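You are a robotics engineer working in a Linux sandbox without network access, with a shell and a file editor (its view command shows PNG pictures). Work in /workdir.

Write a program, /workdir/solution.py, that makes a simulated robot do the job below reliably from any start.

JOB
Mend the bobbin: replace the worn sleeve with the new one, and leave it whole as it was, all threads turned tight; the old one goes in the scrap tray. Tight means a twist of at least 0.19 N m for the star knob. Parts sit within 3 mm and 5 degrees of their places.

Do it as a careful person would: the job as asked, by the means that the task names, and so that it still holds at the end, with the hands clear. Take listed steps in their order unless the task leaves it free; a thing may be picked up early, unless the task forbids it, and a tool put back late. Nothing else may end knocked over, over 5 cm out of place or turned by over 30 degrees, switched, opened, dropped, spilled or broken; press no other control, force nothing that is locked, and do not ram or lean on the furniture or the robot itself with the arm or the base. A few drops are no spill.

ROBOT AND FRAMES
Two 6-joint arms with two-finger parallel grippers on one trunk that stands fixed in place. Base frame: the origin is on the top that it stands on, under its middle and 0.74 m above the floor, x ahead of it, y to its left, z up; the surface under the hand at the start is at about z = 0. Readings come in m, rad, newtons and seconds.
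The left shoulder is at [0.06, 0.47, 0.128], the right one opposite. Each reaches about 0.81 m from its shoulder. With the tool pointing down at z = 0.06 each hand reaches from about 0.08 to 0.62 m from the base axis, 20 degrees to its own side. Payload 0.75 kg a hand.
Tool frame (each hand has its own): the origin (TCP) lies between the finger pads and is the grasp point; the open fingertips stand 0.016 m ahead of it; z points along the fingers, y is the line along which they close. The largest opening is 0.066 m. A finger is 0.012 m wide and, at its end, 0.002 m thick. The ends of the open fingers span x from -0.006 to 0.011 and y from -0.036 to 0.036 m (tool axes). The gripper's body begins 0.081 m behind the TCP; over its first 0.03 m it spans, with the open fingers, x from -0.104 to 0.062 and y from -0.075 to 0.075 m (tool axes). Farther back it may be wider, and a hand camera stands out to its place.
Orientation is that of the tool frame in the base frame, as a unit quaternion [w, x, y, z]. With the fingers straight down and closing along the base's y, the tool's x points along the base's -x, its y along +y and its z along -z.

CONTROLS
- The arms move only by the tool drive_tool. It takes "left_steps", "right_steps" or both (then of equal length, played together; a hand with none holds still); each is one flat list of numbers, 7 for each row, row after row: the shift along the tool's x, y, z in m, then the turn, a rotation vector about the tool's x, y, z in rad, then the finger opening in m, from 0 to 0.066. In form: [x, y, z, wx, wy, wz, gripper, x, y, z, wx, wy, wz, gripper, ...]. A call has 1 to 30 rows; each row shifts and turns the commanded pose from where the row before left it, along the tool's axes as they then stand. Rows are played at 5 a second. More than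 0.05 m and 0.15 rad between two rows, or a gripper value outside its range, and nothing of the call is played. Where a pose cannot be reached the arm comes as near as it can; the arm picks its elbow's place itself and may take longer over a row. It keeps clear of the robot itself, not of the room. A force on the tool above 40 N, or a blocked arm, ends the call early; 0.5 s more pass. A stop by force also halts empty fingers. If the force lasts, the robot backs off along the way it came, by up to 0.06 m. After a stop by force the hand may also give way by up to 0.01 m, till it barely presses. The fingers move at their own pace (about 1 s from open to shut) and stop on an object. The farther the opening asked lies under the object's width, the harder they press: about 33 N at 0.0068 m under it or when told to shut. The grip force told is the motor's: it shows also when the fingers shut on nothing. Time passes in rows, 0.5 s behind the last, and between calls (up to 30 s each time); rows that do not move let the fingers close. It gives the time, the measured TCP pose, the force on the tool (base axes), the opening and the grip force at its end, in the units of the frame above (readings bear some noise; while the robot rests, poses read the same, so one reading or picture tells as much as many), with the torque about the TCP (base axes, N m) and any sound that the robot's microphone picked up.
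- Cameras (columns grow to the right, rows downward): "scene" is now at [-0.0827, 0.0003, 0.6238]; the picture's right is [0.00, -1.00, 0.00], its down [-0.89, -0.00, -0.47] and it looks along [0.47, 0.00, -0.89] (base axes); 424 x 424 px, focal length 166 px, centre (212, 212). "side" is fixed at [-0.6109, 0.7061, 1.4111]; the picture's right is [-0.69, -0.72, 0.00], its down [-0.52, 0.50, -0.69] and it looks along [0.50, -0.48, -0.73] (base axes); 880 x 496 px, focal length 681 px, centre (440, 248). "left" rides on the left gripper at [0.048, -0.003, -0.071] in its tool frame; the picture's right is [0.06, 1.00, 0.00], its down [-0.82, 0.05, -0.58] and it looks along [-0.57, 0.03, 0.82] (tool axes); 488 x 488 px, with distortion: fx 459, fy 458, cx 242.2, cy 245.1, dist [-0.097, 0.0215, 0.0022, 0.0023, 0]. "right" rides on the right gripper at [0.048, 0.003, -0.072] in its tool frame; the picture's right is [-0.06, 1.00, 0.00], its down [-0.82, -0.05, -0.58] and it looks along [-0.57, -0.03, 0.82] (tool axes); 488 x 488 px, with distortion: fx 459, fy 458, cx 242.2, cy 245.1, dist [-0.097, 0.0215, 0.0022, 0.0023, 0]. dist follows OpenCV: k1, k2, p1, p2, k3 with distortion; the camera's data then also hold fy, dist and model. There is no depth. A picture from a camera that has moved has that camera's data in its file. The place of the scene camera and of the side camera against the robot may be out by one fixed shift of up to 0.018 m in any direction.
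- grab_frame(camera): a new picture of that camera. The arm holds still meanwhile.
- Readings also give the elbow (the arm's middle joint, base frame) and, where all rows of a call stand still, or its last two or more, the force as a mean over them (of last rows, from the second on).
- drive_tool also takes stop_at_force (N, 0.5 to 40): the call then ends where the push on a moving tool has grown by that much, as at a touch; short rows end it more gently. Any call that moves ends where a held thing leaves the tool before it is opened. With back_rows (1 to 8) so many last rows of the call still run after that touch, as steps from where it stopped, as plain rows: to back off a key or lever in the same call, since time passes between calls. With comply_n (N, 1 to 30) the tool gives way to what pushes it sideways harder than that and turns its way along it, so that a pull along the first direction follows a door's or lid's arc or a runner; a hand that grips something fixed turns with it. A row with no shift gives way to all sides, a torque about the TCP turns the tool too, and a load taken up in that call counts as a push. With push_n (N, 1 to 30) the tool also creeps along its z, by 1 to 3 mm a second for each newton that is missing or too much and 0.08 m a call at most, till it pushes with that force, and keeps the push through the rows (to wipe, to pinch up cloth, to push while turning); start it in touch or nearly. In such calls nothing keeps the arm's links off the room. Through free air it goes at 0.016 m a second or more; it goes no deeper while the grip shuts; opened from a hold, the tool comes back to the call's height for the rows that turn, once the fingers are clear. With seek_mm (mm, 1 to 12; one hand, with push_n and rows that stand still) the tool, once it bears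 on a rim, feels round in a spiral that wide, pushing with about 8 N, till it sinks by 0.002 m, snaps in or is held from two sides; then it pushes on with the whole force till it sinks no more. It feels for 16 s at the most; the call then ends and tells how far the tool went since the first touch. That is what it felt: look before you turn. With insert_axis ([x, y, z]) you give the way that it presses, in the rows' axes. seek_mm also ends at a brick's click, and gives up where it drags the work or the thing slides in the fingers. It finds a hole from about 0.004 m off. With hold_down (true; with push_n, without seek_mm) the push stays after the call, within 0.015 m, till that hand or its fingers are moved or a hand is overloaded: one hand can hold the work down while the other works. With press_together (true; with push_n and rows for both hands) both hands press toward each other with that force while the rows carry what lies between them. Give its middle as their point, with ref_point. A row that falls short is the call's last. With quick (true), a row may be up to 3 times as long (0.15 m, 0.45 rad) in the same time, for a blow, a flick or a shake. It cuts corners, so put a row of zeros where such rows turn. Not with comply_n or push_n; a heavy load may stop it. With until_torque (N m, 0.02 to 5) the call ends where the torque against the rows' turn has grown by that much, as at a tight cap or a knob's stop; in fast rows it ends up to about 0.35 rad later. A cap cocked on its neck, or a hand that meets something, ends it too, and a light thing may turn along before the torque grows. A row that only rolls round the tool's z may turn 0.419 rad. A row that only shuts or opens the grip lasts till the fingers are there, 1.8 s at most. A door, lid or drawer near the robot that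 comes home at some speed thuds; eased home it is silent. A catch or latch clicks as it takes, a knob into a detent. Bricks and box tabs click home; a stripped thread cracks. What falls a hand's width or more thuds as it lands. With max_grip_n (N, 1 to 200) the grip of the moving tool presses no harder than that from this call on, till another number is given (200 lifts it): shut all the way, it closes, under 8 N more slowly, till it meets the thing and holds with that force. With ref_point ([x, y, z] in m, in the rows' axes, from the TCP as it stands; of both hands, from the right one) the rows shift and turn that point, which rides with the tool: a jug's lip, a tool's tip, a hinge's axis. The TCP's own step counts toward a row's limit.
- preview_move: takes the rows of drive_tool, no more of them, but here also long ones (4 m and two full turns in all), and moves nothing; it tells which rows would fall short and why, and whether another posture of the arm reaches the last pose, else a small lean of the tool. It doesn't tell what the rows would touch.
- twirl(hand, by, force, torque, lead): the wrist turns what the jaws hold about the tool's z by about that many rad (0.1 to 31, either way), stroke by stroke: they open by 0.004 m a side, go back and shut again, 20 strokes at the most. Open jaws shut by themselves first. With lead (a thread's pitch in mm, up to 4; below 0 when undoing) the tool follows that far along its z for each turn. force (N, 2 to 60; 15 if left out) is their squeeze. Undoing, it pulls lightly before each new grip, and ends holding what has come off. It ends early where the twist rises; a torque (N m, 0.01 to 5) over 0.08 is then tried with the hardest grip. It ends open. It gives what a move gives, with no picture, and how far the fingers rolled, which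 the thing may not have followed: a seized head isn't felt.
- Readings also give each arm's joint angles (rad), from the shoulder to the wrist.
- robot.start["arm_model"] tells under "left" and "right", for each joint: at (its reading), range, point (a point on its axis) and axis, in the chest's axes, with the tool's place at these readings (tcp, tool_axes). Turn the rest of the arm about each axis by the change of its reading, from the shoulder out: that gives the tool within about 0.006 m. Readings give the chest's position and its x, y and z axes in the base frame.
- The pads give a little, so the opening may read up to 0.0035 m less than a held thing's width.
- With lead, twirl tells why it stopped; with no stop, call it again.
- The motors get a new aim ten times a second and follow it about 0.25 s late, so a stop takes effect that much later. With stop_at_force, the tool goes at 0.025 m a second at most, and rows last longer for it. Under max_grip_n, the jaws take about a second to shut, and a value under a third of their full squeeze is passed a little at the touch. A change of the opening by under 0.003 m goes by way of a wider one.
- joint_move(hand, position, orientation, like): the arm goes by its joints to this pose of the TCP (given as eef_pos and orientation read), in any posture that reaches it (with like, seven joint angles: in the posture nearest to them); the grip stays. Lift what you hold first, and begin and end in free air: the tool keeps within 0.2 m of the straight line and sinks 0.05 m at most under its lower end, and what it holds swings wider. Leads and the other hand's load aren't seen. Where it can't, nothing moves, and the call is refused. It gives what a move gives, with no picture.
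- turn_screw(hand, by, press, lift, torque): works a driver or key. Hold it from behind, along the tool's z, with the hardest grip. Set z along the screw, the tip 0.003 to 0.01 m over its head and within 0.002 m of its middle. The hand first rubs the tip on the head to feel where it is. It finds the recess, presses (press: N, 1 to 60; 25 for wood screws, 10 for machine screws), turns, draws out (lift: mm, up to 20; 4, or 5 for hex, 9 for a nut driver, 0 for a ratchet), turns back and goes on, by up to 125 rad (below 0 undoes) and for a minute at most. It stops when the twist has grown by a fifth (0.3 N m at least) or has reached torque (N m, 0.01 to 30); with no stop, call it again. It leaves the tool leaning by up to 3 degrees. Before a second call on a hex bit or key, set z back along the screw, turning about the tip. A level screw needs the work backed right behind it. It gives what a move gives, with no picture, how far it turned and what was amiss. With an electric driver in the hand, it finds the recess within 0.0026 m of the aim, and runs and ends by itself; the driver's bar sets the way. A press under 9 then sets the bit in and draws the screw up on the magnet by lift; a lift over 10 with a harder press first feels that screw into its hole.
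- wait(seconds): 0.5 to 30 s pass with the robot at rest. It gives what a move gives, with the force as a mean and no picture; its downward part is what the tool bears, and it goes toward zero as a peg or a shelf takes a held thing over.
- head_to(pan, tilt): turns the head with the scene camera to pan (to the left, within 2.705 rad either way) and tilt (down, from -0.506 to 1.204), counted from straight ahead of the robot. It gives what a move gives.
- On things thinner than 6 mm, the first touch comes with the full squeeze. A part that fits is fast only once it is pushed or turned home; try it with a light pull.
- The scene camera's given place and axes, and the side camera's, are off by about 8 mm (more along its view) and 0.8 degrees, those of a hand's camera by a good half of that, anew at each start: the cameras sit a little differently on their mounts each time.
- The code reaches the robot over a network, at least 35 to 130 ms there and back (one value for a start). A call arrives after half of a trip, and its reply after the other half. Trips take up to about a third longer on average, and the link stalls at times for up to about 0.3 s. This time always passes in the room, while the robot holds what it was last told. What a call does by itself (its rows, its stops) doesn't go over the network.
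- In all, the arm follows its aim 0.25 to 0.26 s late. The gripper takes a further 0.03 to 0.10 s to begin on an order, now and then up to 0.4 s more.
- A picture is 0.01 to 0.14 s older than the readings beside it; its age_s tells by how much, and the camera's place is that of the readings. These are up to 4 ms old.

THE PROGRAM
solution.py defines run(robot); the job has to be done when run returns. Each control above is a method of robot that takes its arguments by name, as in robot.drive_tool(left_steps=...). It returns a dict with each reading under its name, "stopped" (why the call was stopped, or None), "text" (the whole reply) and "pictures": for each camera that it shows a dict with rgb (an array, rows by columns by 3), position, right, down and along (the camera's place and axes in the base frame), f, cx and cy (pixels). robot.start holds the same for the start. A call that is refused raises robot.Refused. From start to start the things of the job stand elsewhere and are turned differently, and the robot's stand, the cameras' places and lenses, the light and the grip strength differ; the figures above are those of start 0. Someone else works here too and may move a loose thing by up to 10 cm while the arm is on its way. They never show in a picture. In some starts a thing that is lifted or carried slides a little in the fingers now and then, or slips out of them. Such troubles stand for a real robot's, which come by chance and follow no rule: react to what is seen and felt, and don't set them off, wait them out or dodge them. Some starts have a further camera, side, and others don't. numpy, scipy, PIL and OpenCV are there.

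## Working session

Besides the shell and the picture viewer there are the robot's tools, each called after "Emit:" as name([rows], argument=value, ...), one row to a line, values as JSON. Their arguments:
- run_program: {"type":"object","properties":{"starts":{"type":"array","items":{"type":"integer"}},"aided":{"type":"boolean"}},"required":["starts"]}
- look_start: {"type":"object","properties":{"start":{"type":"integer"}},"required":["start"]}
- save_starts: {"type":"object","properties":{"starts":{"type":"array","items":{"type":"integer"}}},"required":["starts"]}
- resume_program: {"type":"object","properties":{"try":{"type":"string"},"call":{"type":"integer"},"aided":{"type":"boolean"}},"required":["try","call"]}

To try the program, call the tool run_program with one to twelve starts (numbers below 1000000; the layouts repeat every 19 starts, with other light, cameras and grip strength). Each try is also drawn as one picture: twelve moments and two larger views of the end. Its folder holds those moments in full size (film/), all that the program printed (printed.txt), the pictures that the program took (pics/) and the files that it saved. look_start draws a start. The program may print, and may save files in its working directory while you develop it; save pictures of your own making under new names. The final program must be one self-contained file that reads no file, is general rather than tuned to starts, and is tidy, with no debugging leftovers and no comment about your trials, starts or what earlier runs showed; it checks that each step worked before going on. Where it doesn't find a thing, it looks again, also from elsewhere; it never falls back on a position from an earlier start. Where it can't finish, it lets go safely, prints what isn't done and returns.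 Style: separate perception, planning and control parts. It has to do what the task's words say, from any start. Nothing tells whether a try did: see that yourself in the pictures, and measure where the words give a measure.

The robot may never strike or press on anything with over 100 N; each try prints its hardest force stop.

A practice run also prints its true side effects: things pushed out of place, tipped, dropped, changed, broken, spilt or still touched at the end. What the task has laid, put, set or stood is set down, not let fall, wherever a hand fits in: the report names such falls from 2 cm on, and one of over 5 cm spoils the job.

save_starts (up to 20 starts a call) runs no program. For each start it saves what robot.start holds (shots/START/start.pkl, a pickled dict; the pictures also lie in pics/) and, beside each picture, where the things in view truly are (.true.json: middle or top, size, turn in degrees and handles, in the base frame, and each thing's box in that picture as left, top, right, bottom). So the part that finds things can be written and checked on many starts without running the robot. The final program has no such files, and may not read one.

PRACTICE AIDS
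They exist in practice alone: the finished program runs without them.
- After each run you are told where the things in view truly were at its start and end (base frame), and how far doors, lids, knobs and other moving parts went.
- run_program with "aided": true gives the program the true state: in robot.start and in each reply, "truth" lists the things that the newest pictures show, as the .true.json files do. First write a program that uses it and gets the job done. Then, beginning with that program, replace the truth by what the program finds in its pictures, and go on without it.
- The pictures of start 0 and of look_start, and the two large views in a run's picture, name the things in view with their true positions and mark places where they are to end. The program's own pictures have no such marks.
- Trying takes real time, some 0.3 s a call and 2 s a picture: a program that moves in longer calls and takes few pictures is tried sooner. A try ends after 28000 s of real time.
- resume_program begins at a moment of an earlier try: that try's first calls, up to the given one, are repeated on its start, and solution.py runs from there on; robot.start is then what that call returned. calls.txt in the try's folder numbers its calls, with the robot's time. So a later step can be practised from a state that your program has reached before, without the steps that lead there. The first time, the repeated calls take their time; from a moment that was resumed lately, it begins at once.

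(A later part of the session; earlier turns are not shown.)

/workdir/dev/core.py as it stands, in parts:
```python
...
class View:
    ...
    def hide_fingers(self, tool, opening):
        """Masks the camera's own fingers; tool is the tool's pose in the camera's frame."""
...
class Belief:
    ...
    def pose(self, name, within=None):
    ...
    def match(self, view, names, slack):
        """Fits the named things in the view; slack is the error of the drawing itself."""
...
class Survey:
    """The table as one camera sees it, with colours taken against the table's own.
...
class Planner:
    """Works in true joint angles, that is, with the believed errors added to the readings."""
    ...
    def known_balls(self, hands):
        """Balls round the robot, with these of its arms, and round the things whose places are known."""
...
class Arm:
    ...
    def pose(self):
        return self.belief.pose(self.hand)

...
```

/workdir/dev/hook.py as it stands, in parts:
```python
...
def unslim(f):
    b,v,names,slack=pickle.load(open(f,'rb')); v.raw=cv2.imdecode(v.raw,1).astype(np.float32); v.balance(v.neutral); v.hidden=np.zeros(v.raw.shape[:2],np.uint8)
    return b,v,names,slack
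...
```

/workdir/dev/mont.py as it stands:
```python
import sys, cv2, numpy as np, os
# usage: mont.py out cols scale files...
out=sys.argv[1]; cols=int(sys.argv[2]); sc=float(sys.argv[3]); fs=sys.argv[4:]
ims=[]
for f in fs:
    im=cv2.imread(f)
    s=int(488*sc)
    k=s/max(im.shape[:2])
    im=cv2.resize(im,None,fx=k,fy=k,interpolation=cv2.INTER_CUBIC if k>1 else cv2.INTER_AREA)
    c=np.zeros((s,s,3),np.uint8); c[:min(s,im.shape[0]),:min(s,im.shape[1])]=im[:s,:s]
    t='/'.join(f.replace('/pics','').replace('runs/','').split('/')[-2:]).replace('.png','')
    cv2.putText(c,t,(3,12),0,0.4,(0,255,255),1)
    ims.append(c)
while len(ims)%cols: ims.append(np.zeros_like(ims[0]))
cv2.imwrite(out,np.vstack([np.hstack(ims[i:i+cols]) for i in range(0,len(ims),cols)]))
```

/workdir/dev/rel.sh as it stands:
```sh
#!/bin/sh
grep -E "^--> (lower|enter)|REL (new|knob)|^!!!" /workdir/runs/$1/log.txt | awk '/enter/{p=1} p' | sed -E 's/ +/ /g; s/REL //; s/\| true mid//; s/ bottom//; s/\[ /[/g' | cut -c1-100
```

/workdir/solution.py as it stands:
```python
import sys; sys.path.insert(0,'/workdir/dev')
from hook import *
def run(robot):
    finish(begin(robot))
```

Emit:
run_program(starts=[11,13,14,15,16,17,18,19,20,21], aided=true)

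```text
start 11: the program ran to its end; ended at 676 s after 335 calls; force stops 0; side effects: none; picture: runs/024_start11/film.png
truly, at the start (base frame, m): new sleeve middle [0.254, -0.41, 0.044], turned 130.0 degrees; star knob middle [0.265, -0.08, 0.135], turned -90.0 degrees; worn sleeve middle [0.265, -0.08, 0.074], turned -90.0 degrees; drum scrap top [0.265, 0.15, 0.004], turned -87.0 degrees; leaflet middle [0.546, -0.404, 0.133], turned -84.0 degrees; bobbin stand middle [0.265, -0.08, 0.067], turned -90.0 degrees; leaflet middle [0.509, 0.83, 0.133], turned -90.0 degrees
truly, at the end (base frame, m): new sleeve middle [0.264, -0.08, 0.074], turned 79.0 degrees; star knob middle [0.264, -0.08, 0.135], turned 138.0 degrees; worn sleeve middle [0.264, 0.149, 0.048], turned -138.0 degrees; drum scrap top [0.265, 0.15, 0.004], turned -87.0 degrees; leaflet middle [0.546, -0.404, 0.133], turned -84.0 degrees
  step 01_survey_the_table call 0 t=0
  step 02_unscrew_the_star_knob call 15 t=24.3
  step 03_put_the_star_knob_aside call 91 t=200.9
  step 04_put_the_worn_sleeve_in_the_tray call 100 t=221.8
  step 05_fit_the_new_sleeve call 145 t=326.8
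  step 06_put_the_star_knob_back call 202 t=422.4
  step 07_tighten_the_star_knob call 241 t=492.2
[call 335 t=675.7] END done

start 13: the program ran to its end; ended at 742 s after 345 calls; force stops 0; side effects: none; picture: runs/024_start13/film.png
truly, at the start (base frame, m): new sleeve middle [0.109, -0.222, 0.044], turned 58.0 degrees; star knob middle [0.165, 0.02, 0.135], turned -90.0 degrees; worn sleeve middle [0.165, 0.02, 0.074], turned -90.0 degrees; drum scrap top [0.165, 0.25, 0.004], turned -87.0 degrees; leaflet middle [0.337, -0.335, 0.133], turned -84.0 degrees; bobbin stand middle [0.165, 0.02, 0.067], turned -90.0 degrees; scrap tray middle [0.165, 0.25, 0.018], turned -87.0 degrees
truly, at the end (base frame, m): new sleeve middle [0.165, 0.021, 0.074], turned -1.0 degrees; star knob middle [0.165, 0.021, 0.135], turned 78.0 degrees; worn sleeve middle [0.164, 0.25, 0.048], turned -109.0 degrees; drum scrap top [0.165, 0.25, 0.004], turned -87.0 degrees; leaflet middle [0.337, -0.335, 0.133], turned -84.0 degrees; scrap tray middle [0.165, 0.25, 0.018], turned -87.0 degrees
  step 01_survey_the_table call 0 t=0
  step 02_unscrew_the_star_knob call 17 t=36.8
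  step 03_put_the_star_knob_aside call 90 t=217.6
  step 04_put_the_worn_sleeve_in_the_tray call 99 t=237.9
  step 05_fit_the_new_sleeve call 133 t=305.3
[call 147 t=367.3] Could not fit the new sleeve this time: the new sleeve is not where it was
  step 06_find_the_new_sleeve call 150 t=372.9
  step 07_fit_the_new_sleeve call 158 t=395.9
  step 08_put_the_star_knob_back call 216 t=488.4
  step 09_tighten_the_star_knob call 253 t=563.0
[call 345 t=741.6] END done

start 14: the program ran to its end; ended at 681 s after 349 calls; force stops 0; side effects: none; picture: runs/024_start14/film.png
truly, at the start (base frame, m): new sleeve middle [0.066, -0.152, 0.044], turned 100.0 degrees; star knob middle [0.215, -0.13, 0.135], turned -90.0 degrees; worn sleeve middle [0.215, -0.13, 0.074], turned -90.0 degrees; drum scrap top [0.215, 0.1, 0.004], turned -87.0 degrees; leaflet middle [0.421, -0.419, 0.133], turned -85.0 degrees; bobbin stand middle [0.215, -0.13, 0.067], turned -90.0 degrees; leaflet middle [0.459, 0.78, 0.133], turned -90.0 degrees
truly, at the end (base frame, m): new sleeve middle [0.215, -0.129, 0.074], turned 79.0 degrees; star knob middle [0.216, -0.129, 0.135], turned -81.0 degrees; worn sleeve middle [0.215, 0.102, 0.048], turned 80.0 degrees; drum scrap top [0.215, 0.1, 0.004], turned -87.0 degrees; leaflet middle [0.421, -0.419, 0.133], turned -85.0 degrees; leaflet middle [0.459, 0.78, 0.133], turned -90.0 degrees; bobbin stand middle [0.216, -0.129, 0.067], turned -90.0 degrees
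  step 01_survey_the_table call 0 t=0
  step 02_unscrew_the_star_knob call 13 t=17.9
  step 03_put_the_star_knob_aside call 94 t=205.4
  step 04_put_the_worn_sleeve_in_the_tray call 105 t=234.4
  step 05_fit_the_new_sleeve call 145 t=321.5
  step 06_put_the_star_knob_back call 205 t=415.7
  step 07_tighten_the_star_knob call 247 t=485.4
[call 349 t=680.8] END done

start 15: the program ran to its end; ended at 722 s after 347 calls; force stops 0; side effects: none; picture: runs/024_start15/film.png
truly, at the start (base frame, m): new sleeve middle [0.368, -0.192, 0.044], turned 102.0 degrees; star knob middle [0.215, -0.03, 0.135], turned -90.0 degrees; worn sleeve middle [0.215, -0.03, 0.074], turned -90.0 degrees; drum scrap top [0.215, 0.2, 0.004], turned -87.0 degrees; bobbin stand middle [0.215, -0.03, 0.067], turned -90.0 degrees; scrap tray middle [0.215, 0.2, 0.018], turned -87.0 degrees; leaflet middle [0.555, -0.394, 0.133], turned -89.0 degrees
truly, at the end (base frame, m): new sleeve middle [0.214, -0.03, 0.074], turned -10.0 degrees; star knob middle [0.215, -0.031, 0.135], turned 38.0 degrees; worn sleeve middle [0.214, 0.2, 0.048], turned -130.0 degrees; drum scrap top [0.215, 0.2, 0.004], turned -87.0 degrees; leaflet middle [0.555, -0.394, 0.133], turned -89.0 degrees; scrap tray middle [0.215, 0.2, 0.018], turned -87.0 degrees
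  step 01_survey_the_table call 0 t=0
  step 02_unscrew_the_star_knob call 17 t=37.3
  step 03_put_the_star_knob_aside call 99 t=225.1
  step 04_put_the_worn_sleeve_in_the_tray call 108 t=244.5
  step 05_fit_the_new_sleeve call 154 t=366.1
  step 06_put_the_star_knob_back call 207 t=463.6
  step 07_tighten_the_star_knob call 243 t=528.2
[call 347 t=721.5] END done

start 16: the program ran to its end; ended at 760 s after 364 calls; force stops 0; side effects: none; picture: runs/024_start16/film.png
truly, at the start (base frame, m): new sleeve middle [0.209, -0.24, 0.044], turned -27.0 degrees; star knob middle [0.215, -0.03, 0.135], turned -90.0 degrees; worn sleeve middle [0.215, -0.03, 0.074], turned -90.0 degrees; drum scrap top [0.215, 0.2, 0.004], turned -87.0 degrees; bobbin stand middle [0.215, -0.03, 0.067], turned -90.0 degrees; scrap tray middle [0.215, 0.2, 0.018], turned -87.0 degrees; leaflet middle [0.519, -0.373, 0.133], turned -75.0 degrees
truly, at the end (base frame, m): new sleeve middle [0.214, -0.03, 0.074], turned -95.0 degrees; star knob middle [0.215, -0.03, 0.135], turned 168.0 degrees; worn sleeve middle [0.214, 0.2, 0.048], turned -117.0 degrees; drum scrap top [0.215, 0.2, 0.004], turned -87.0 degrees; leaflet middle [0.519, -0.373, 0.133], turned -75.0 degrees; scrap tray middle [0.215, 0.2, 0.018], turned -87.0 degrees
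  step 01_survey_the_table call 0 t=0
  step 02_unscrew_the_star_knob call 16 t=36.5
  step 03_put_the_star_knob_aside call 90 t=217.9
  step 04_put_the_worn_sleeve_in_the_tray call 99 t=237.2
  step 05_fit_the_new_sleeve call 151 t=368.2
  step 06_put_the_star_knob_back call 215 t=479.4
  step 07_tighten_the_star_knob call 255 t=553.3
[call 364 t=759.8] END done

start 17: the program ran to its end; ended at 762 s after 358 calls; force stops 0; side effects: none; picture: runs/024_start17/film.png
truly, at the start (base frame, m): new sleeve middle [0.138, -0.171, 0.044], turned -14.0 degrees; star knob middle [0.215, -0.03, 0.135], turned -90.0 degrees; worn sleeve middle [0.215, -0.03, 0.074], turned -90.0 degrees; drum scrap top [0.215, 0.2, 0.004], turned -87.0 degrees; leaflet middle [0.411, -0.323, 0.133], turned -87.0 degrees; bobbin stand middle [0.215, -0.03, 0.067], turned -90.0 degrees; scrap tray middle [0.215, 0.2, 0.018], turned -87.0 degrees
truly, at the end (base frame, m): new sleeve middle [0.215, -0.03, 0.074], turned -85.0 degrees; star knob middle [0.214, -0.03, 0.135], turned -162.0 degrees; worn sleeve middle [0.215, 0.199, 0.048], turned -119.0 degrees; drum scrap top [0.215, 0.2, 0.004], turned -87.0 degrees; leaflet middle [0.411, -0.323, 0.133], turned -87.0 degrees; scrap tray middle [0.215, 0.2, 0.018], turned -87.0 degrees
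  step 01_survey_the_table call 0 t=0
  step 02_unscrew_the_star_knob call 16 t=29.4
  step 03_put_the_star_knob_aside call 87 t=204.9
  step 04_put_the_worn_sleeve_in_the_tray call 101 t=236.3
  step 05_fit_the_new_sleeve call 147 t=359.9
  step 06_put_the_star_knob_back call 208 t=464.0
  step 07_tighten_the_star_knob call 253 t=555.3
[call 358 t=761.9] END done

start 18: the program ran to its end; ended at 715 s after 355 calls; force stops 0; side effects: none; picture: runs/024_start18/film.png
truly, at the start (base frame, m): new sleeve middle [0.11, -0.229, 0.044], turned -115.0 degrees; star knob middle [0.265, -0.08, 0.135], turned -90.0 degrees; worn sleeve middle [0.265, -0.08, 0.074], turned -90.0 degrees; drum scrap top [0.265, 0.15, 0.004], turned -87.0 degrees; bobbin stand middle [0.265, -0.08, 0.067], turned -90.0 degrees; scrap tray middle [0.265, 0.15, 0.018], turned -87.0 degrees; leaflet middle [0.474, -0.44, 0.133], turned -74.0 degrees
truly, at the end (base frame, m): new sleeve middle [0.266, -0.079, 0.074], turned -46.0 degrees; star knob middle [0.266, -0.079, 0.135], turned 89.0 degrees; worn sleeve middle [0.266, 0.147, 0.048], turned 132.0 degrees; drum scrap top [0.265, 0.15, 0.004], turned -87.0 degrees; leaflet middle [0.474, -0.44, 0.133], turned -74.0 degrees
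  step 01_survey_the_table call 0 t=0
  step 02_unscrew_the_star_knob call 15 t=29.1
  step 03_put_the_star_knob_aside call 87 t=201.4
  step 04_put_the_worn_sleeve_in_the_tray call 96 t=220.4
[call 132 t=313.6] Could not put the worn sleeve in the tray this time: the scrap tray is not where it was
  step 05_find_the_scrap_tray call 134 t=317.1
  step 06_put_the_worn_sleeve_in_the_tray call 138 t=332.4
  step 07_fit_the_new_sleeve call 153 t=356.1
  step 08_put_the_star_knob_back call 209 t=456.2
  step 09_tighten_the_star_knob call 248 t=521.2
[call 355 t=715.1] END done

start 19: the program ran to its end; ended at 741 s after 350 calls; force stops 0; side effects: none; picture: runs/024_start19/film.png
truly, at the start (base frame, m): new sleeve middle [0.248, -0.271, 0.044], turned -35.0 degrees; star knob middle [0.215, -0.03, 0.135], turned -90.0 degrees; worn sleeve middle [0.215, -0.03, 0.074], turned -90.0 degrees; drum scrap top [0.215, 0.2, 0.004], turned -87.0 degrees; bobbin stand middle [0.215, -0.03, 0.067], turned -90.0 degrees; scrap tray middle [0.215, 0.2, 0.018], turned -87.0 degrees; leaflet middle [0.548, -0.406, 0.133], turned -87.0 degrees
truly, at the end (base frame, m): new sleeve middle [0.215, -0.029, 0.074], turned -106.0 degrees; star knob middle [0.215, -0.029, 0.135], turned 39.0 degrees; worn sleeve middle [0.213, 0.199, 0.048], turned -100.0 degrees; drum scrap top [0.215, 0.2, 0.004], turned -87.0 degrees; leaflet middle [0.548, -0.406, 0.133], turned -87.0 degrees; scrap tray middle [0.215, 0.2, 0.018], turned -87.0 degrees
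  step 01_survey_the_table call 0 t=0
  step 02_unscrew_the_star_knob call 16 t=35.0
  step 03_put_the_star_knob_aside call 97 t=227.9
  step 04_put_the_worn_sleeve_in_the_tray call 107 t=250.2
  step 05_fit_the_new_sleeve call 157 t=376.7
  step 06_put_the_star_knob_back call 216 t=483.4
  step 07_tighten_the_star_knob call 256 t=555.1
[call 350 t=740.8] END done

start 20: the program ran to its end; ended at 720 s after 346 calls; force stops 0; side effects: none; picture: runs/024_start20/film.png
truly, at the start (base frame, m): new sleeve middle [0.103, -0.019, 0.044], turned -13.0 degrees; star knob middle [0.265, 0.02, 0.135], turned -90.0 degrees; worn sleeve middle [0.265, 0.02, 0.074], turned -90.0 degrees; drum scrap top [0.265, 0.25, 0.004], turned -87.0 degrees; leaflet middle [0.371, -0.332, 0.133], turned -90.0 degrees; scrap tray middle [0.265, 0.25, 0.018], turned -87.0 degrees; bobbin stand middle [0.265, 0.02, 0.067], turned -90.0 degrees
truly, at the end (base frame, m): new sleeve middle [0.266, 0.02, 0.074], turned -110.0 degrees; star knob middle [0.265, 0.02, 0.135], turned 101.0 degrees; worn sleeve middle [0.266, 0.249, 0.048], turned -59.0 degrees; drum scrap top [0.265, 0.25, 0.004], turned -87.0 degrees; leaflet middle [0.371, -0.332, 0.133], turned -90.0 degrees; scrap tray middle [0.265, 0.25, 0.018], turned -87.0 degrees
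  step 01_survey_the_table call 0 t=0
  step 02_unscrew_the_star_knob call 14 t=21.6
  step 03_put_the_star_knob_aside call 88 t=196.8
  step 04_put_the_worn_sleeve_in_the_tray call 97 t=216.5
  step 05_fit_the_new_sleeve call 132 t=284.0
  step 06_put_the_star_knob_back call 204 t=439.2
  step 07_tighten_the_star_knob call 248 t=532.7
[call 346 t=720.0] END done

start 21: the program ran to its end; ended at 745 s after 352 calls; force stops 0; side effects: none; picture: runs/024_start21/film.png
truly, at the start (base frame, m): new sleeve middle [0.162, -0.132, 0.044], turned -165.0 degrees; star knob middle [0.265, -0.03, 0.135], turned -90.0 degrees; worn sleeve middle [0.265, -0.03, 0.074], turned -90.0 degrees; drum scrap top [0.265, 0.2, 0.004], turned -87.0 degrees; bobbin stand middle [0.265, -0.03, 0.067], turned -90.0 degrees; scrap tray middle [0.265, 0.2, 0.018], turned -87.0 degrees; leaflet middle [0.414, -0.406, 0.133], turned -81.0 degrees
truly, at the end (base frame, m): new sleeve middle [0.265, -0.03, 0.074], turned -155.0 degrees; star knob middle [0.264, -0.03, 0.135], turned 63.0 degrees; worn sleeve middle [0.264, 0.2, 0.048], turned -126.0 degrees; drum scrap top [0.265, 0.2, 0.004], turned -87.0 degrees; leaflet middle [0.414, -0.406, 0.133], turned -81.0 degrees; scrap tray middle [0.265, 0.2, 0.018], turned -87.0 degrees
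  step 01_survey_the_table call 0 t=0
  step 02_unscrew_the_star_knob call 17 t=36.7
  step 03_put_the_star_knob_aside call 90 t=211.0
  step 04_put_the_worn_sleeve_in_the_tray call 101 t=240.8
  step 05_fit_the_new_sleeve call 155 t=379.2
  step 06_put_the_star_knob_back call 212 t=478.8
  step 07_tighten_the_star_knob call 251 t=547.7
[call 352 t=745.0] END done
```

```bash
cd /workdir; cp dev/core.py solution.py; mkdir -p dev/parts_v2; cp dev/parts/* dev/parts_v2/; du -sh runs; df -h . | tail -1
```

```text
3.6G	runs
/dev/vda        252G  5.0G   77G   7% /
```

Emit:
run_program(starts=[100,101])

```text
start 100: the program ran to its end; ended at 672 s after 331 calls; force stops 0; side effects: none; picture: runs/025_start100/film.png
truly, at the start (base frame, m): new sleeve middle [0.14, -0.119, 0.044], turned -136.0 degrees; star knob middle [0.215, 0.07, 0.135], turned -90.0 degrees; worn sleeve middle [0.215, 0.07, 0.074], turned -90.0 degrees; drum scrap top [0.215, 0.3, 0.004], turned -87.0 degrees; leaflet middle [0.35, -0.312, 0.133], turned -85.0 degrees; scrap tray middle [0.215, 0.3, 0.018], turned -87.0 degrees; bobbin stand middle [0.215, 0.07, 0.067], turned -90.0 degrees
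truly, at the end (base frame, m): new sleeve middle [0.215, 0.071, 0.074], turned -125.0 degrees; star knob middle [0.215, 0.07, 0.135], turned -2.0 degrees; worn sleeve middle [0.214, 0.3, 0.048], turned -110.0 degrees; drum scrap top [0.215, 0.3, 0.004], turned -87.0 degrees; leaflet middle [0.35, -0.312, 0.133], turned -85.0 degrees; scrap tray middle [0.215, 0.3, 0.018], turned -87.0 degrees
The bobbin is mended.

start 101: the program ran to its end; ended at 719 s after 361 calls; force stops 0; side effects: none; picture: runs/025_start101/film.png
truly, at the start (base frame, m): new sleeve middle [0.218, -0.195, 0.044], turned 130.0 degrees; star knob middle [0.215, -0.03, 0.135], turned -90.0 degrees; worn sleeve middle [0.215, -0.03, 0.074], turned -90.0 degrees; drum scrap top [0.215, 0.2, 0.004], turned -87.0 degrees; bobbin stand middle [0.215, -0.03, 0.067], turned -90.0 degrees; scrap tray middle [0.215, 0.2, 0.018], turned -87.0 degrees; leaflet middle [0.421, -0.427, 0.133], turned -84.0 degrees
truly, at the end (base frame, m): new sleeve middle [0.215, -0.029, 0.074], turned -170.0 degrees; star knob middle [0.215, -0.029, 0.135], turned -151.0 degrees; worn sleeve middle [0.215, 0.199, 0.048], turned -129.0 degrees; drum scrap top [0.215, 0.2, 0.004], turned -87.0 degrees; leaflet middle [0.421, -0.427, 0.133], turned -84.0 degrees; scrap tray middle [0.215, 0.2, 0.018], turned -87.0 degrees
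The bobbin is mended.
```

View /workdir/runs/025_start101/film.png

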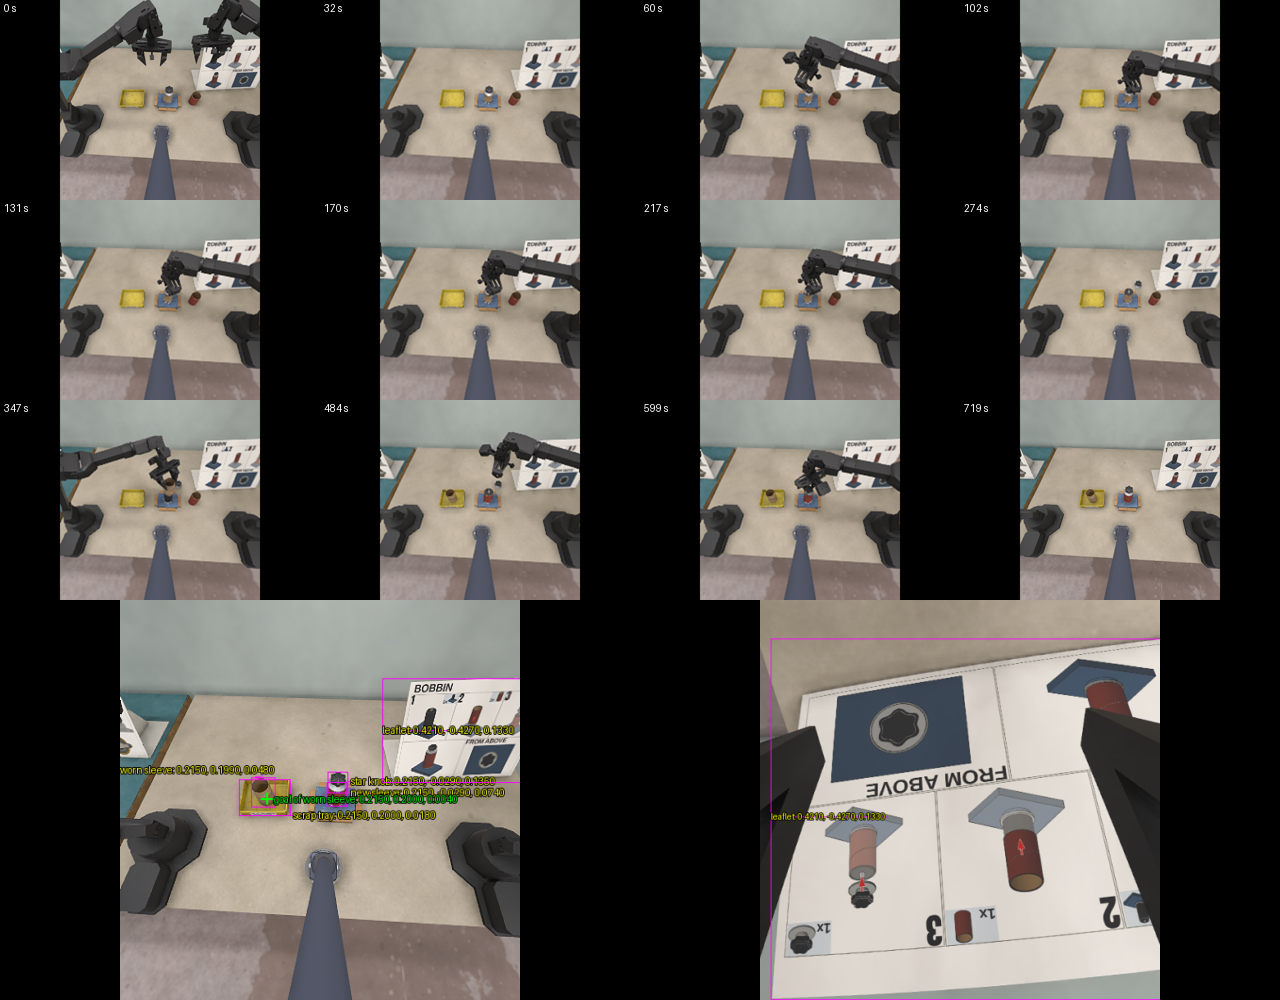

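```bash
cd /workdir; python3 - <<'EOF'
import re,glob
import numpy as np
# in-hand pose changes between successive holds: find slides
for r in sorted(glob.glob('runs/02[134]_*')):
    last={}; out=[]; call=0
    for l in open(r+'/log.txt'):
        m=re.match(r'\[(\d+)\]',l)
        if m: call=int(m[1])
        m=re.match(r'\s+(knob|worn|new): .*?(in (left|right): \[(.*?)\] ax \[(.*?)\]|$)',l)
        m2=re.match(r'\s+(knob|worn|new): .*in (left|right): \[(.*?)\] ax \[(.*?)\]',l)
        if m2:
            n=m2[1]; p=np.array(m2[3].split(),float); a=np.array(m2[4].split(),float); h={'knob':28,'worn':70,'new':70}[n]; g=p+a*h
            if n in last:
                d=np.linalg.norm(g-last[n][0]); t=np.degrees(np.linalg.norm(a-last[n][1]))
                if d>2.5 or t>3: out.append(f'{n}@{call}:{(g-last[n][0]).round().astype(int).tolist()}/{t:.0f}°')
            last[n]=g,a
        elif m: last.pop(m[1],None)
    print(r[5:],*out)
EOF
```

```text
021_start1
021_start3 worn@124:[0, 0, 0]/4° new@212:[0, 0, 0]/3° new@222:[-1, 0, 0]/3°
021_start7 worn@123:[0, 0, 0]/4°
023_start1 knob@97:[-1, 0, 4]/5° new@168:[-1, 0, 1]/3° new@196:[0, 0, 0]/3° knob@225:[-1, 0, 3]/5°
023_start10 worn@147:[-6, 0, 10]/2° new@174:[-5, 0, 3]/2° knob@232:[-1, 0, 1]/4°
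023_start11 new@321:[-1, 0, 0]/4° new@323:[1, 0, 0]/4° new@331:[-2, -1, 2]/1°
023_start12 worn@114:[-1, 0, 0]/4°
023_start8
023_start9 worn@112:[0, 0, 0]/4°
024_start11 worn@125:[0, 0, 0]/4°
024_start13 worn@117:[0, 0, 0]/3°
024_start14 new@189:[0, 0, 0]/4°
024_start15 new@193:[0, 0, 0]/4°
024_start16
024_start17
024_start18 worn@125:[0, 0, 0]/4°
024_start19 worn@139:[-1, 0, 0]/3° worn@141:[0, 0, 0]/3° new@173:[-5, 0, 7]/6° new@200:[0, 0, 0]/4°
024_start20
024_start21 knob@93:[-1, 0, 3]/3° worn@139:[0, 0, 0]/4° new@200:[-1, 0, 0]/4° new@202:[1, 0, 0]/3° new@208:[-1, 0, 0]/3°
```

```bash
cd /workdir; cat > dev/sup.py <<'EOF'
import re,glob,sys,collections
import numpy as np
G=collections.defaultdict(list)
for r in sys.argv[1:]:
    ctx=''; fits=[]
    for l in open(r+'/log.txt'):
        m=re.match(r'--> (\w+)',l)
        if m and m[1] not in('travel','park'): ctx=m[1]
        m=re.match(r'\s+fit (\w+) (\d+) (\S+) (\S+)(?: n=(\d+))?',l)
        if m: fits.append(m); continue
        if fits:
            m=max(fits,key=lambda m:0 if m[4]=='none' else float(m[4])); fits=[]
            G[(ctx,'scene' if m[1]=='scene' else 'hand',m[3] if m[3] not in('left','right') else 'fingers')].append((0 if m[4]=='none' else float(m[4]),int(m[5] or 0),r[5:]+'@'+m[2]))
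for k,v in sorted(G.items()):
    v.sort(); s=np.array([x[0] for x in v]); print(*k,len(v),'med',np.median(s).round(2),'n_min',min(x[1] for x in v),'worst',[(x[0],x[2]) for x in v[:2]])
EOF
python3 dev/sup.py runs/023_* runs/024_*
```

```text
 hand fingers 48 med 0.92 n_min 83 worst [(0.72, '024_start21@14'), (0.73, '023_start8@12')]
draw_off hand knob 16 med 0.76 n_min 83 worst [(0.66, '023_start1@95'), (0.67, '024_start17@87')]
draw_off hand new 5 med 0.73 n_min 115 worst [(0.73, '023_start11@222'), (0.73, '023_start11@250')]
draw_off hand stand 105 med 0.7 n_min 53 worst [(0.48, '024_start14@126'), (0.5, '023_start1@123')]
draw_off hand stand+worn 16 med 0.74 n_min 68 worst [(0.66, '023_start11@89'), (0.67, '024_start11@91')]
draw_off hand tray 17 med 0.85 n_min 0 worst [(0, '024_start18@132'), (0.72, '023_start8@125')]
draw_off hand worn 117 med 0.73 n_min 63 worst [(0.58, '023_start8@109'), (0.61, '023_start10@135')]
enter hand knob 169 med 0.75 n_min 81 worst [(0.45, '024_start21@246'), (0.46, '024_start21@240')]
enter hand new 256 med 0.73 n_min 77 worst [(0.54, '024_start13@197'), (0.55, '024_start11@183')]
enter hand stand 256 med 0.83 n_min 58 worst [(0.43, '024_start14@188'), (0.44, '024_start18@192')]
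enter hand stand+new 169 med 0.77 n_min 0 worst [(0, '023_start10@236'), (0, '023_start10@238')]
grip hand knob 16 med 0.76 n_min 83 worst [(0.67, '024_start17@85'), (0.67, '023_start1@93')]
identify hand new 2 med 0.82 n_min 26 worst [(0.82, '024_start13@158'), (0.83, '023_start9@147')]
leave_on_bobbin hand knob 16 med 0.82 n_min 125 worst [(0.69, '024_start21@251'), (0.76, '024_start13@253')]
leave_on_bobbin hand new 16 med 0.89 n_min 48 worst [(0.82, '024_start18@209'), (0.82, '024_start21@212')]
leave_on_bobbin hand stand+knob+new 16 med 0.81 n_min 157 worst [(0.69, '024_start21@251'), (0.75, '024_start13@253')]
leave_on_bobbin hand stand+new 16 med 0.73 n_min 212 worst [(0.7, '023_start11@335'), (0.71, '024_start16@215')]
lower hand new 112 med 0.65 n_min 33 worst [(0.55, '024_start11@193'), (0.56, '024_start11@195')]
lower hand stand 112 med 0.67 n_min 54 worst [(0.38, '024_start18@194'), (0.41, '024_start18@198')]
recover hand new 4 med 0.71 n_min 115 worst [(0.69, '023_start11@288'), (0.7, '023_start11@248')]
recover hand worn 1 med 0.8 n_min 113 worst [(0.8, '024_start18@133')]
release hand stand+knob+new 144 med 0.79 n_min 157 worst [(0.69, '024_start13@341'), (0.71, '024_start13@297')]
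release hand stand+knob+worn 135 med 0.78 n_min 182 worst [(0.7, '024_start13@38'), (0.71, '023_start1@52')]
set_down hand knob 64 med 0.78 n_min 83 worst [(0.61, '024_start14@97'), (0.62, '023_start1@98')]
set_down hand tray 16 med 0.88 n_min 67 worst [(0.85, '023_start10@159'), (0.85, '024_start15@154')]
set_down hand worn 65 med 0.78 n_min 108 worst [(0.7, '024_start21@151'), (0.7, '024_start16@147')]
spot hand fingers 16 med 0.96 n_min 82 worst [(0.91, '023_start9@14'), (0.92, '023_start1@14')]
spot scene new 16 med 0.78 n_min 163 worst [(0.64, '023_start1@15'), (0.73, '023_start10@17')]
spot scene stand+knob+worn 16 med 0.79 n_min 285 worst [(0.77, '023_start11@15'), (0.77, '024_start11@15')]
spot scene tray 17 med 0.76 n_min 104 worst [(0.73, '023_start1@15'), (0.75, '023_start10@17')]
study_bobbin hand stand 9 med 0.93 n_min 178 worst [(0.88, '023_start1@153'), (0.9, '024_start20@144')]
study_bobbin hand stand+knob+new 32 med 0.8 n_min 169 worst [(0.67, '024_start17@261'), (0.74, '024_start13@258')]
study_bobbin hand stand+knob+worn 80 med 0.8 n_min 181 worst [(0.73, '024_start18@30'), (0.74, '024_start18@24')]
study_bobbin hand stand+worn 23 med 0.7 n_min 177 worst [(0.57, '023_start8@97'), (0.65, '023_start9@92')]
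take hand knob 80 med 0.8 n_min 77 worst [(0.56, '024_start21@225'), (0.61, '024_start14@217')]
take hand new 82 med 0.74 n_min 110 worst [(0.01, '024_start13@147'), (0.05, '023_start9@135')]
take hand stand+worn 48 med 0.74 n_min 151 worst [(0.52, '024_start15@127'), (0.56, '023_start10@131')]
take hand worn 16 med 0.7 n_min 64 worst [(0.58, '023_start10@133'), (0.58, '024_start15@129')]
```

```bash
cd /workdir; f() { ls runs/$1/fit/$2_*_$3.jpg | head -1; }; python3 dev/mont.py pics/m.png 3 0.62 $(f 023_start10 236 knob) $(f 023_start10 242 stand+new) $(f 024_start21 246 knob) $(f 024_start21 246 stand+new) $(f 024_start18 194 stand) $(f 024_start14 188 stand); dev/rel.sh 023_start10 | grep knob; dev/rel.sh 024_start21 | grep knob
```

```text
 knob [-0.8 -0.1 162.2] tilt [-0.2 -0.1]  [0. 1. 162.] tilt 0
 knob [-1.1 1.2 158.9] tilt [0. -0.4]  [0. 2. 158.] tilt 0
 knob [1.3 0.3 146.7] tilt [-0.3 0.2]  [1. 1. 146.] tilt 0
 knob [1.4 0.4 144.5] tilt [-0.3 0.2]  [1. 1. 144.] tilt 0
 knob [1.5 0.6 142.1] tilt [-0.4 0.3]  [2. 1. 141.] tilt 0
 knob [0.8 0.4 137.7] tilt [-0.4 0.3]  [1. 1. 137.] tilt 0
 knob [0.7 0.1 134.1] tilt [-0.4 0.3]  [1. 1. 133.] tilt 0
 knob [-0.1 -0. 131.9] tilt [-0.3 0.4]  [0. 0. 131.] tilt 1
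 knob [-0.3 -0. 129.2] tilt [-0.2 -0. ]  [0. 0. 128.] tilt 0
 knob [0.1 2.5 167.3] tilt [-0.2 -1. ]  [0. 3. 168.] tilt 1
 knob [-0.2 0.6 161.1] tilt [-0.3 -0.6]  [0. 1. 161.] tilt 0
 knob [-0.1 0.9 146.6] tilt [-0. -0.2]  [0. 1. 147.] tilt 0
 knob [-0.6 0.1 142.9] tilt [0. -0.1]  [0. 1. 143.] tilt 0
 knob [-0.5 -0.1 140.8] tilt [0. -0.1]  [0. 1. 141.] tilt 0
 knob [-0.6 -0.4 138.8] tilt [0. -0.2]  [0. 0. 138.] tilt 0
 knob [-0.3 0.2 137.2] tilt [-0. -0.2]  [0. 1. 137.] tilt 0
 knob [0.3 0.2 134.7] tilt [-0.1 -0.3]  [1. 1. 135.] tilt 0
 knob [0.2 -0. 131.7] tilt [-0.1 -0.3]  [1. 1. 132.] tilt 0
 knob [-0.1 -0.1 131.4] tilt [-0.1 -0.2]  [0. 1. 131.] tilt 0
 knob [-0.5 -0.8 128.3] tilt [-0.1 -0.2]  [0. 0. 128.] tilt 0
```

View /workdir/pics/m.png

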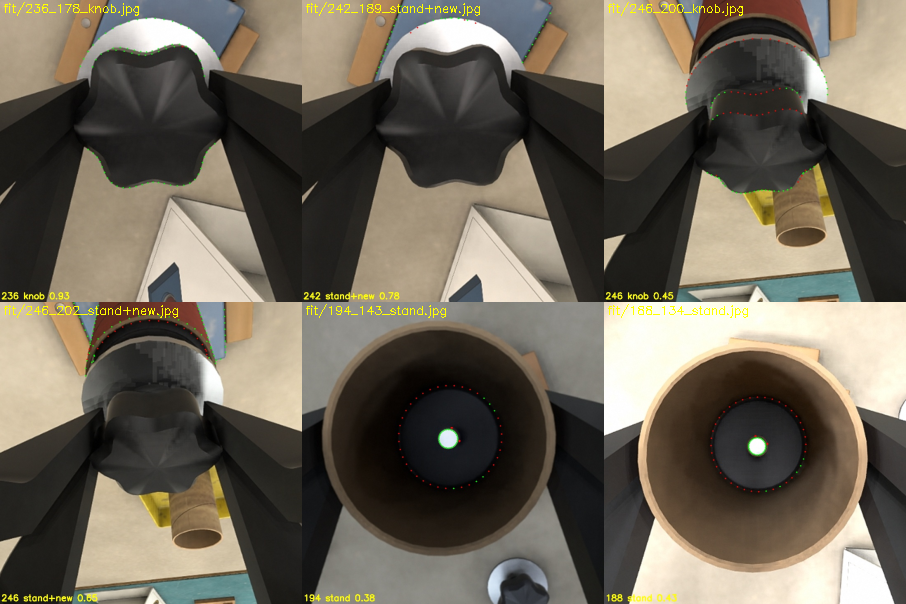

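```bash
cd /workdir; export OMP_NUM_THREADS=1 OPENBLAS_NUM_THREADS=1; for r in 017_start6 023_start9 024_start13; do grep -E "^\s+new: .*true" runs/$r/log.txt | sed -E 's/.*true//' | awk '!s[$0]++' | head -3; done; grep -n "slipped" runs/017_start3/printed.txt; ls runs/017_start3/fit | grep worn.pkl | tail -12; cat > dev/col.py <<'EOF'
import sys,glob; sys.path.insert(0,'/workdir/dev')
import hook; from hook import *
ims=[]
for r in sys.argv[1:]:
    f=sorted(glob.glob(f'runs/{r}/fit/*_tray.pkl'))[-1]
    b,v,names,slack=unslim(f); eye=v.camera+' eye'; v.hide_fingers(b.pose(v.camera,eye),b.opening[v.camera])
    P=Planner(b); s=Survey(v,b.pose(eye),P.known_balls(()))
    rgb=np.clip(v.rgb[:,:,::-1]*170,0,255).astype(np.uint8)
    cm=lambda a,lo,hi: cv2.applyColorMap(np.clip((a-lo)/(hi-lo)*255,0,255).astype(np.uint8),cv2.COLORMAP_JET)
    ims.append(np.hstack([rgb,cm(s.blueness,-1.2,0.4),cm(s.redness,-0.2,0.6)]))
cv2.imwrite('pics/m.png',cv2.resize(np.vstack(ims),None,fx=.6,fy=.6,interpolation=cv2.INTER_AREA))
EOF
python3 dev/col.py 024_start14 024_start18 024_start21
```

```text
 [0.218, -0.195, 0.044] tilt 0 yaw 130.0
 [0.191, -0.284, 0.044] tilt 0 yaw 131.0
 [0.19, -0.284, 0.044] tilt 0 yaw 131.0
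 [0.305, -0.172, 0.044] tilt 0 yaw 135.0
 [0.248, -0.189, 0.044] tilt 0 yaw 133.0
 [0.248, -0.19, 0.044] tilt 0 yaw 133.0
 [0.109, -0.222, 0.044] tilt 0 yaw 58.0
 [0.059, -0.136, 0.044] tilt 0 yaw 60.0
 [0.059, -0.135, 0.044] tilt 0 yaw 60.0
5:[call 140 t=305.4] Could not put the worn sleeve in the tray this time: the worn sleeve slipped out of the fingers
272_156_worn.pkl
272_157_worn.pkl
275_160_worn.pkl
275_161_worn.pkl
279_162_worn.pkl
279_163_worn.pkl
281_164_worn.pkl
281_165_worn.pkl
283_166_worn.pkl
283_167_worn.pkl
286_168_worn.pkl
286_169_worn.pkl
```

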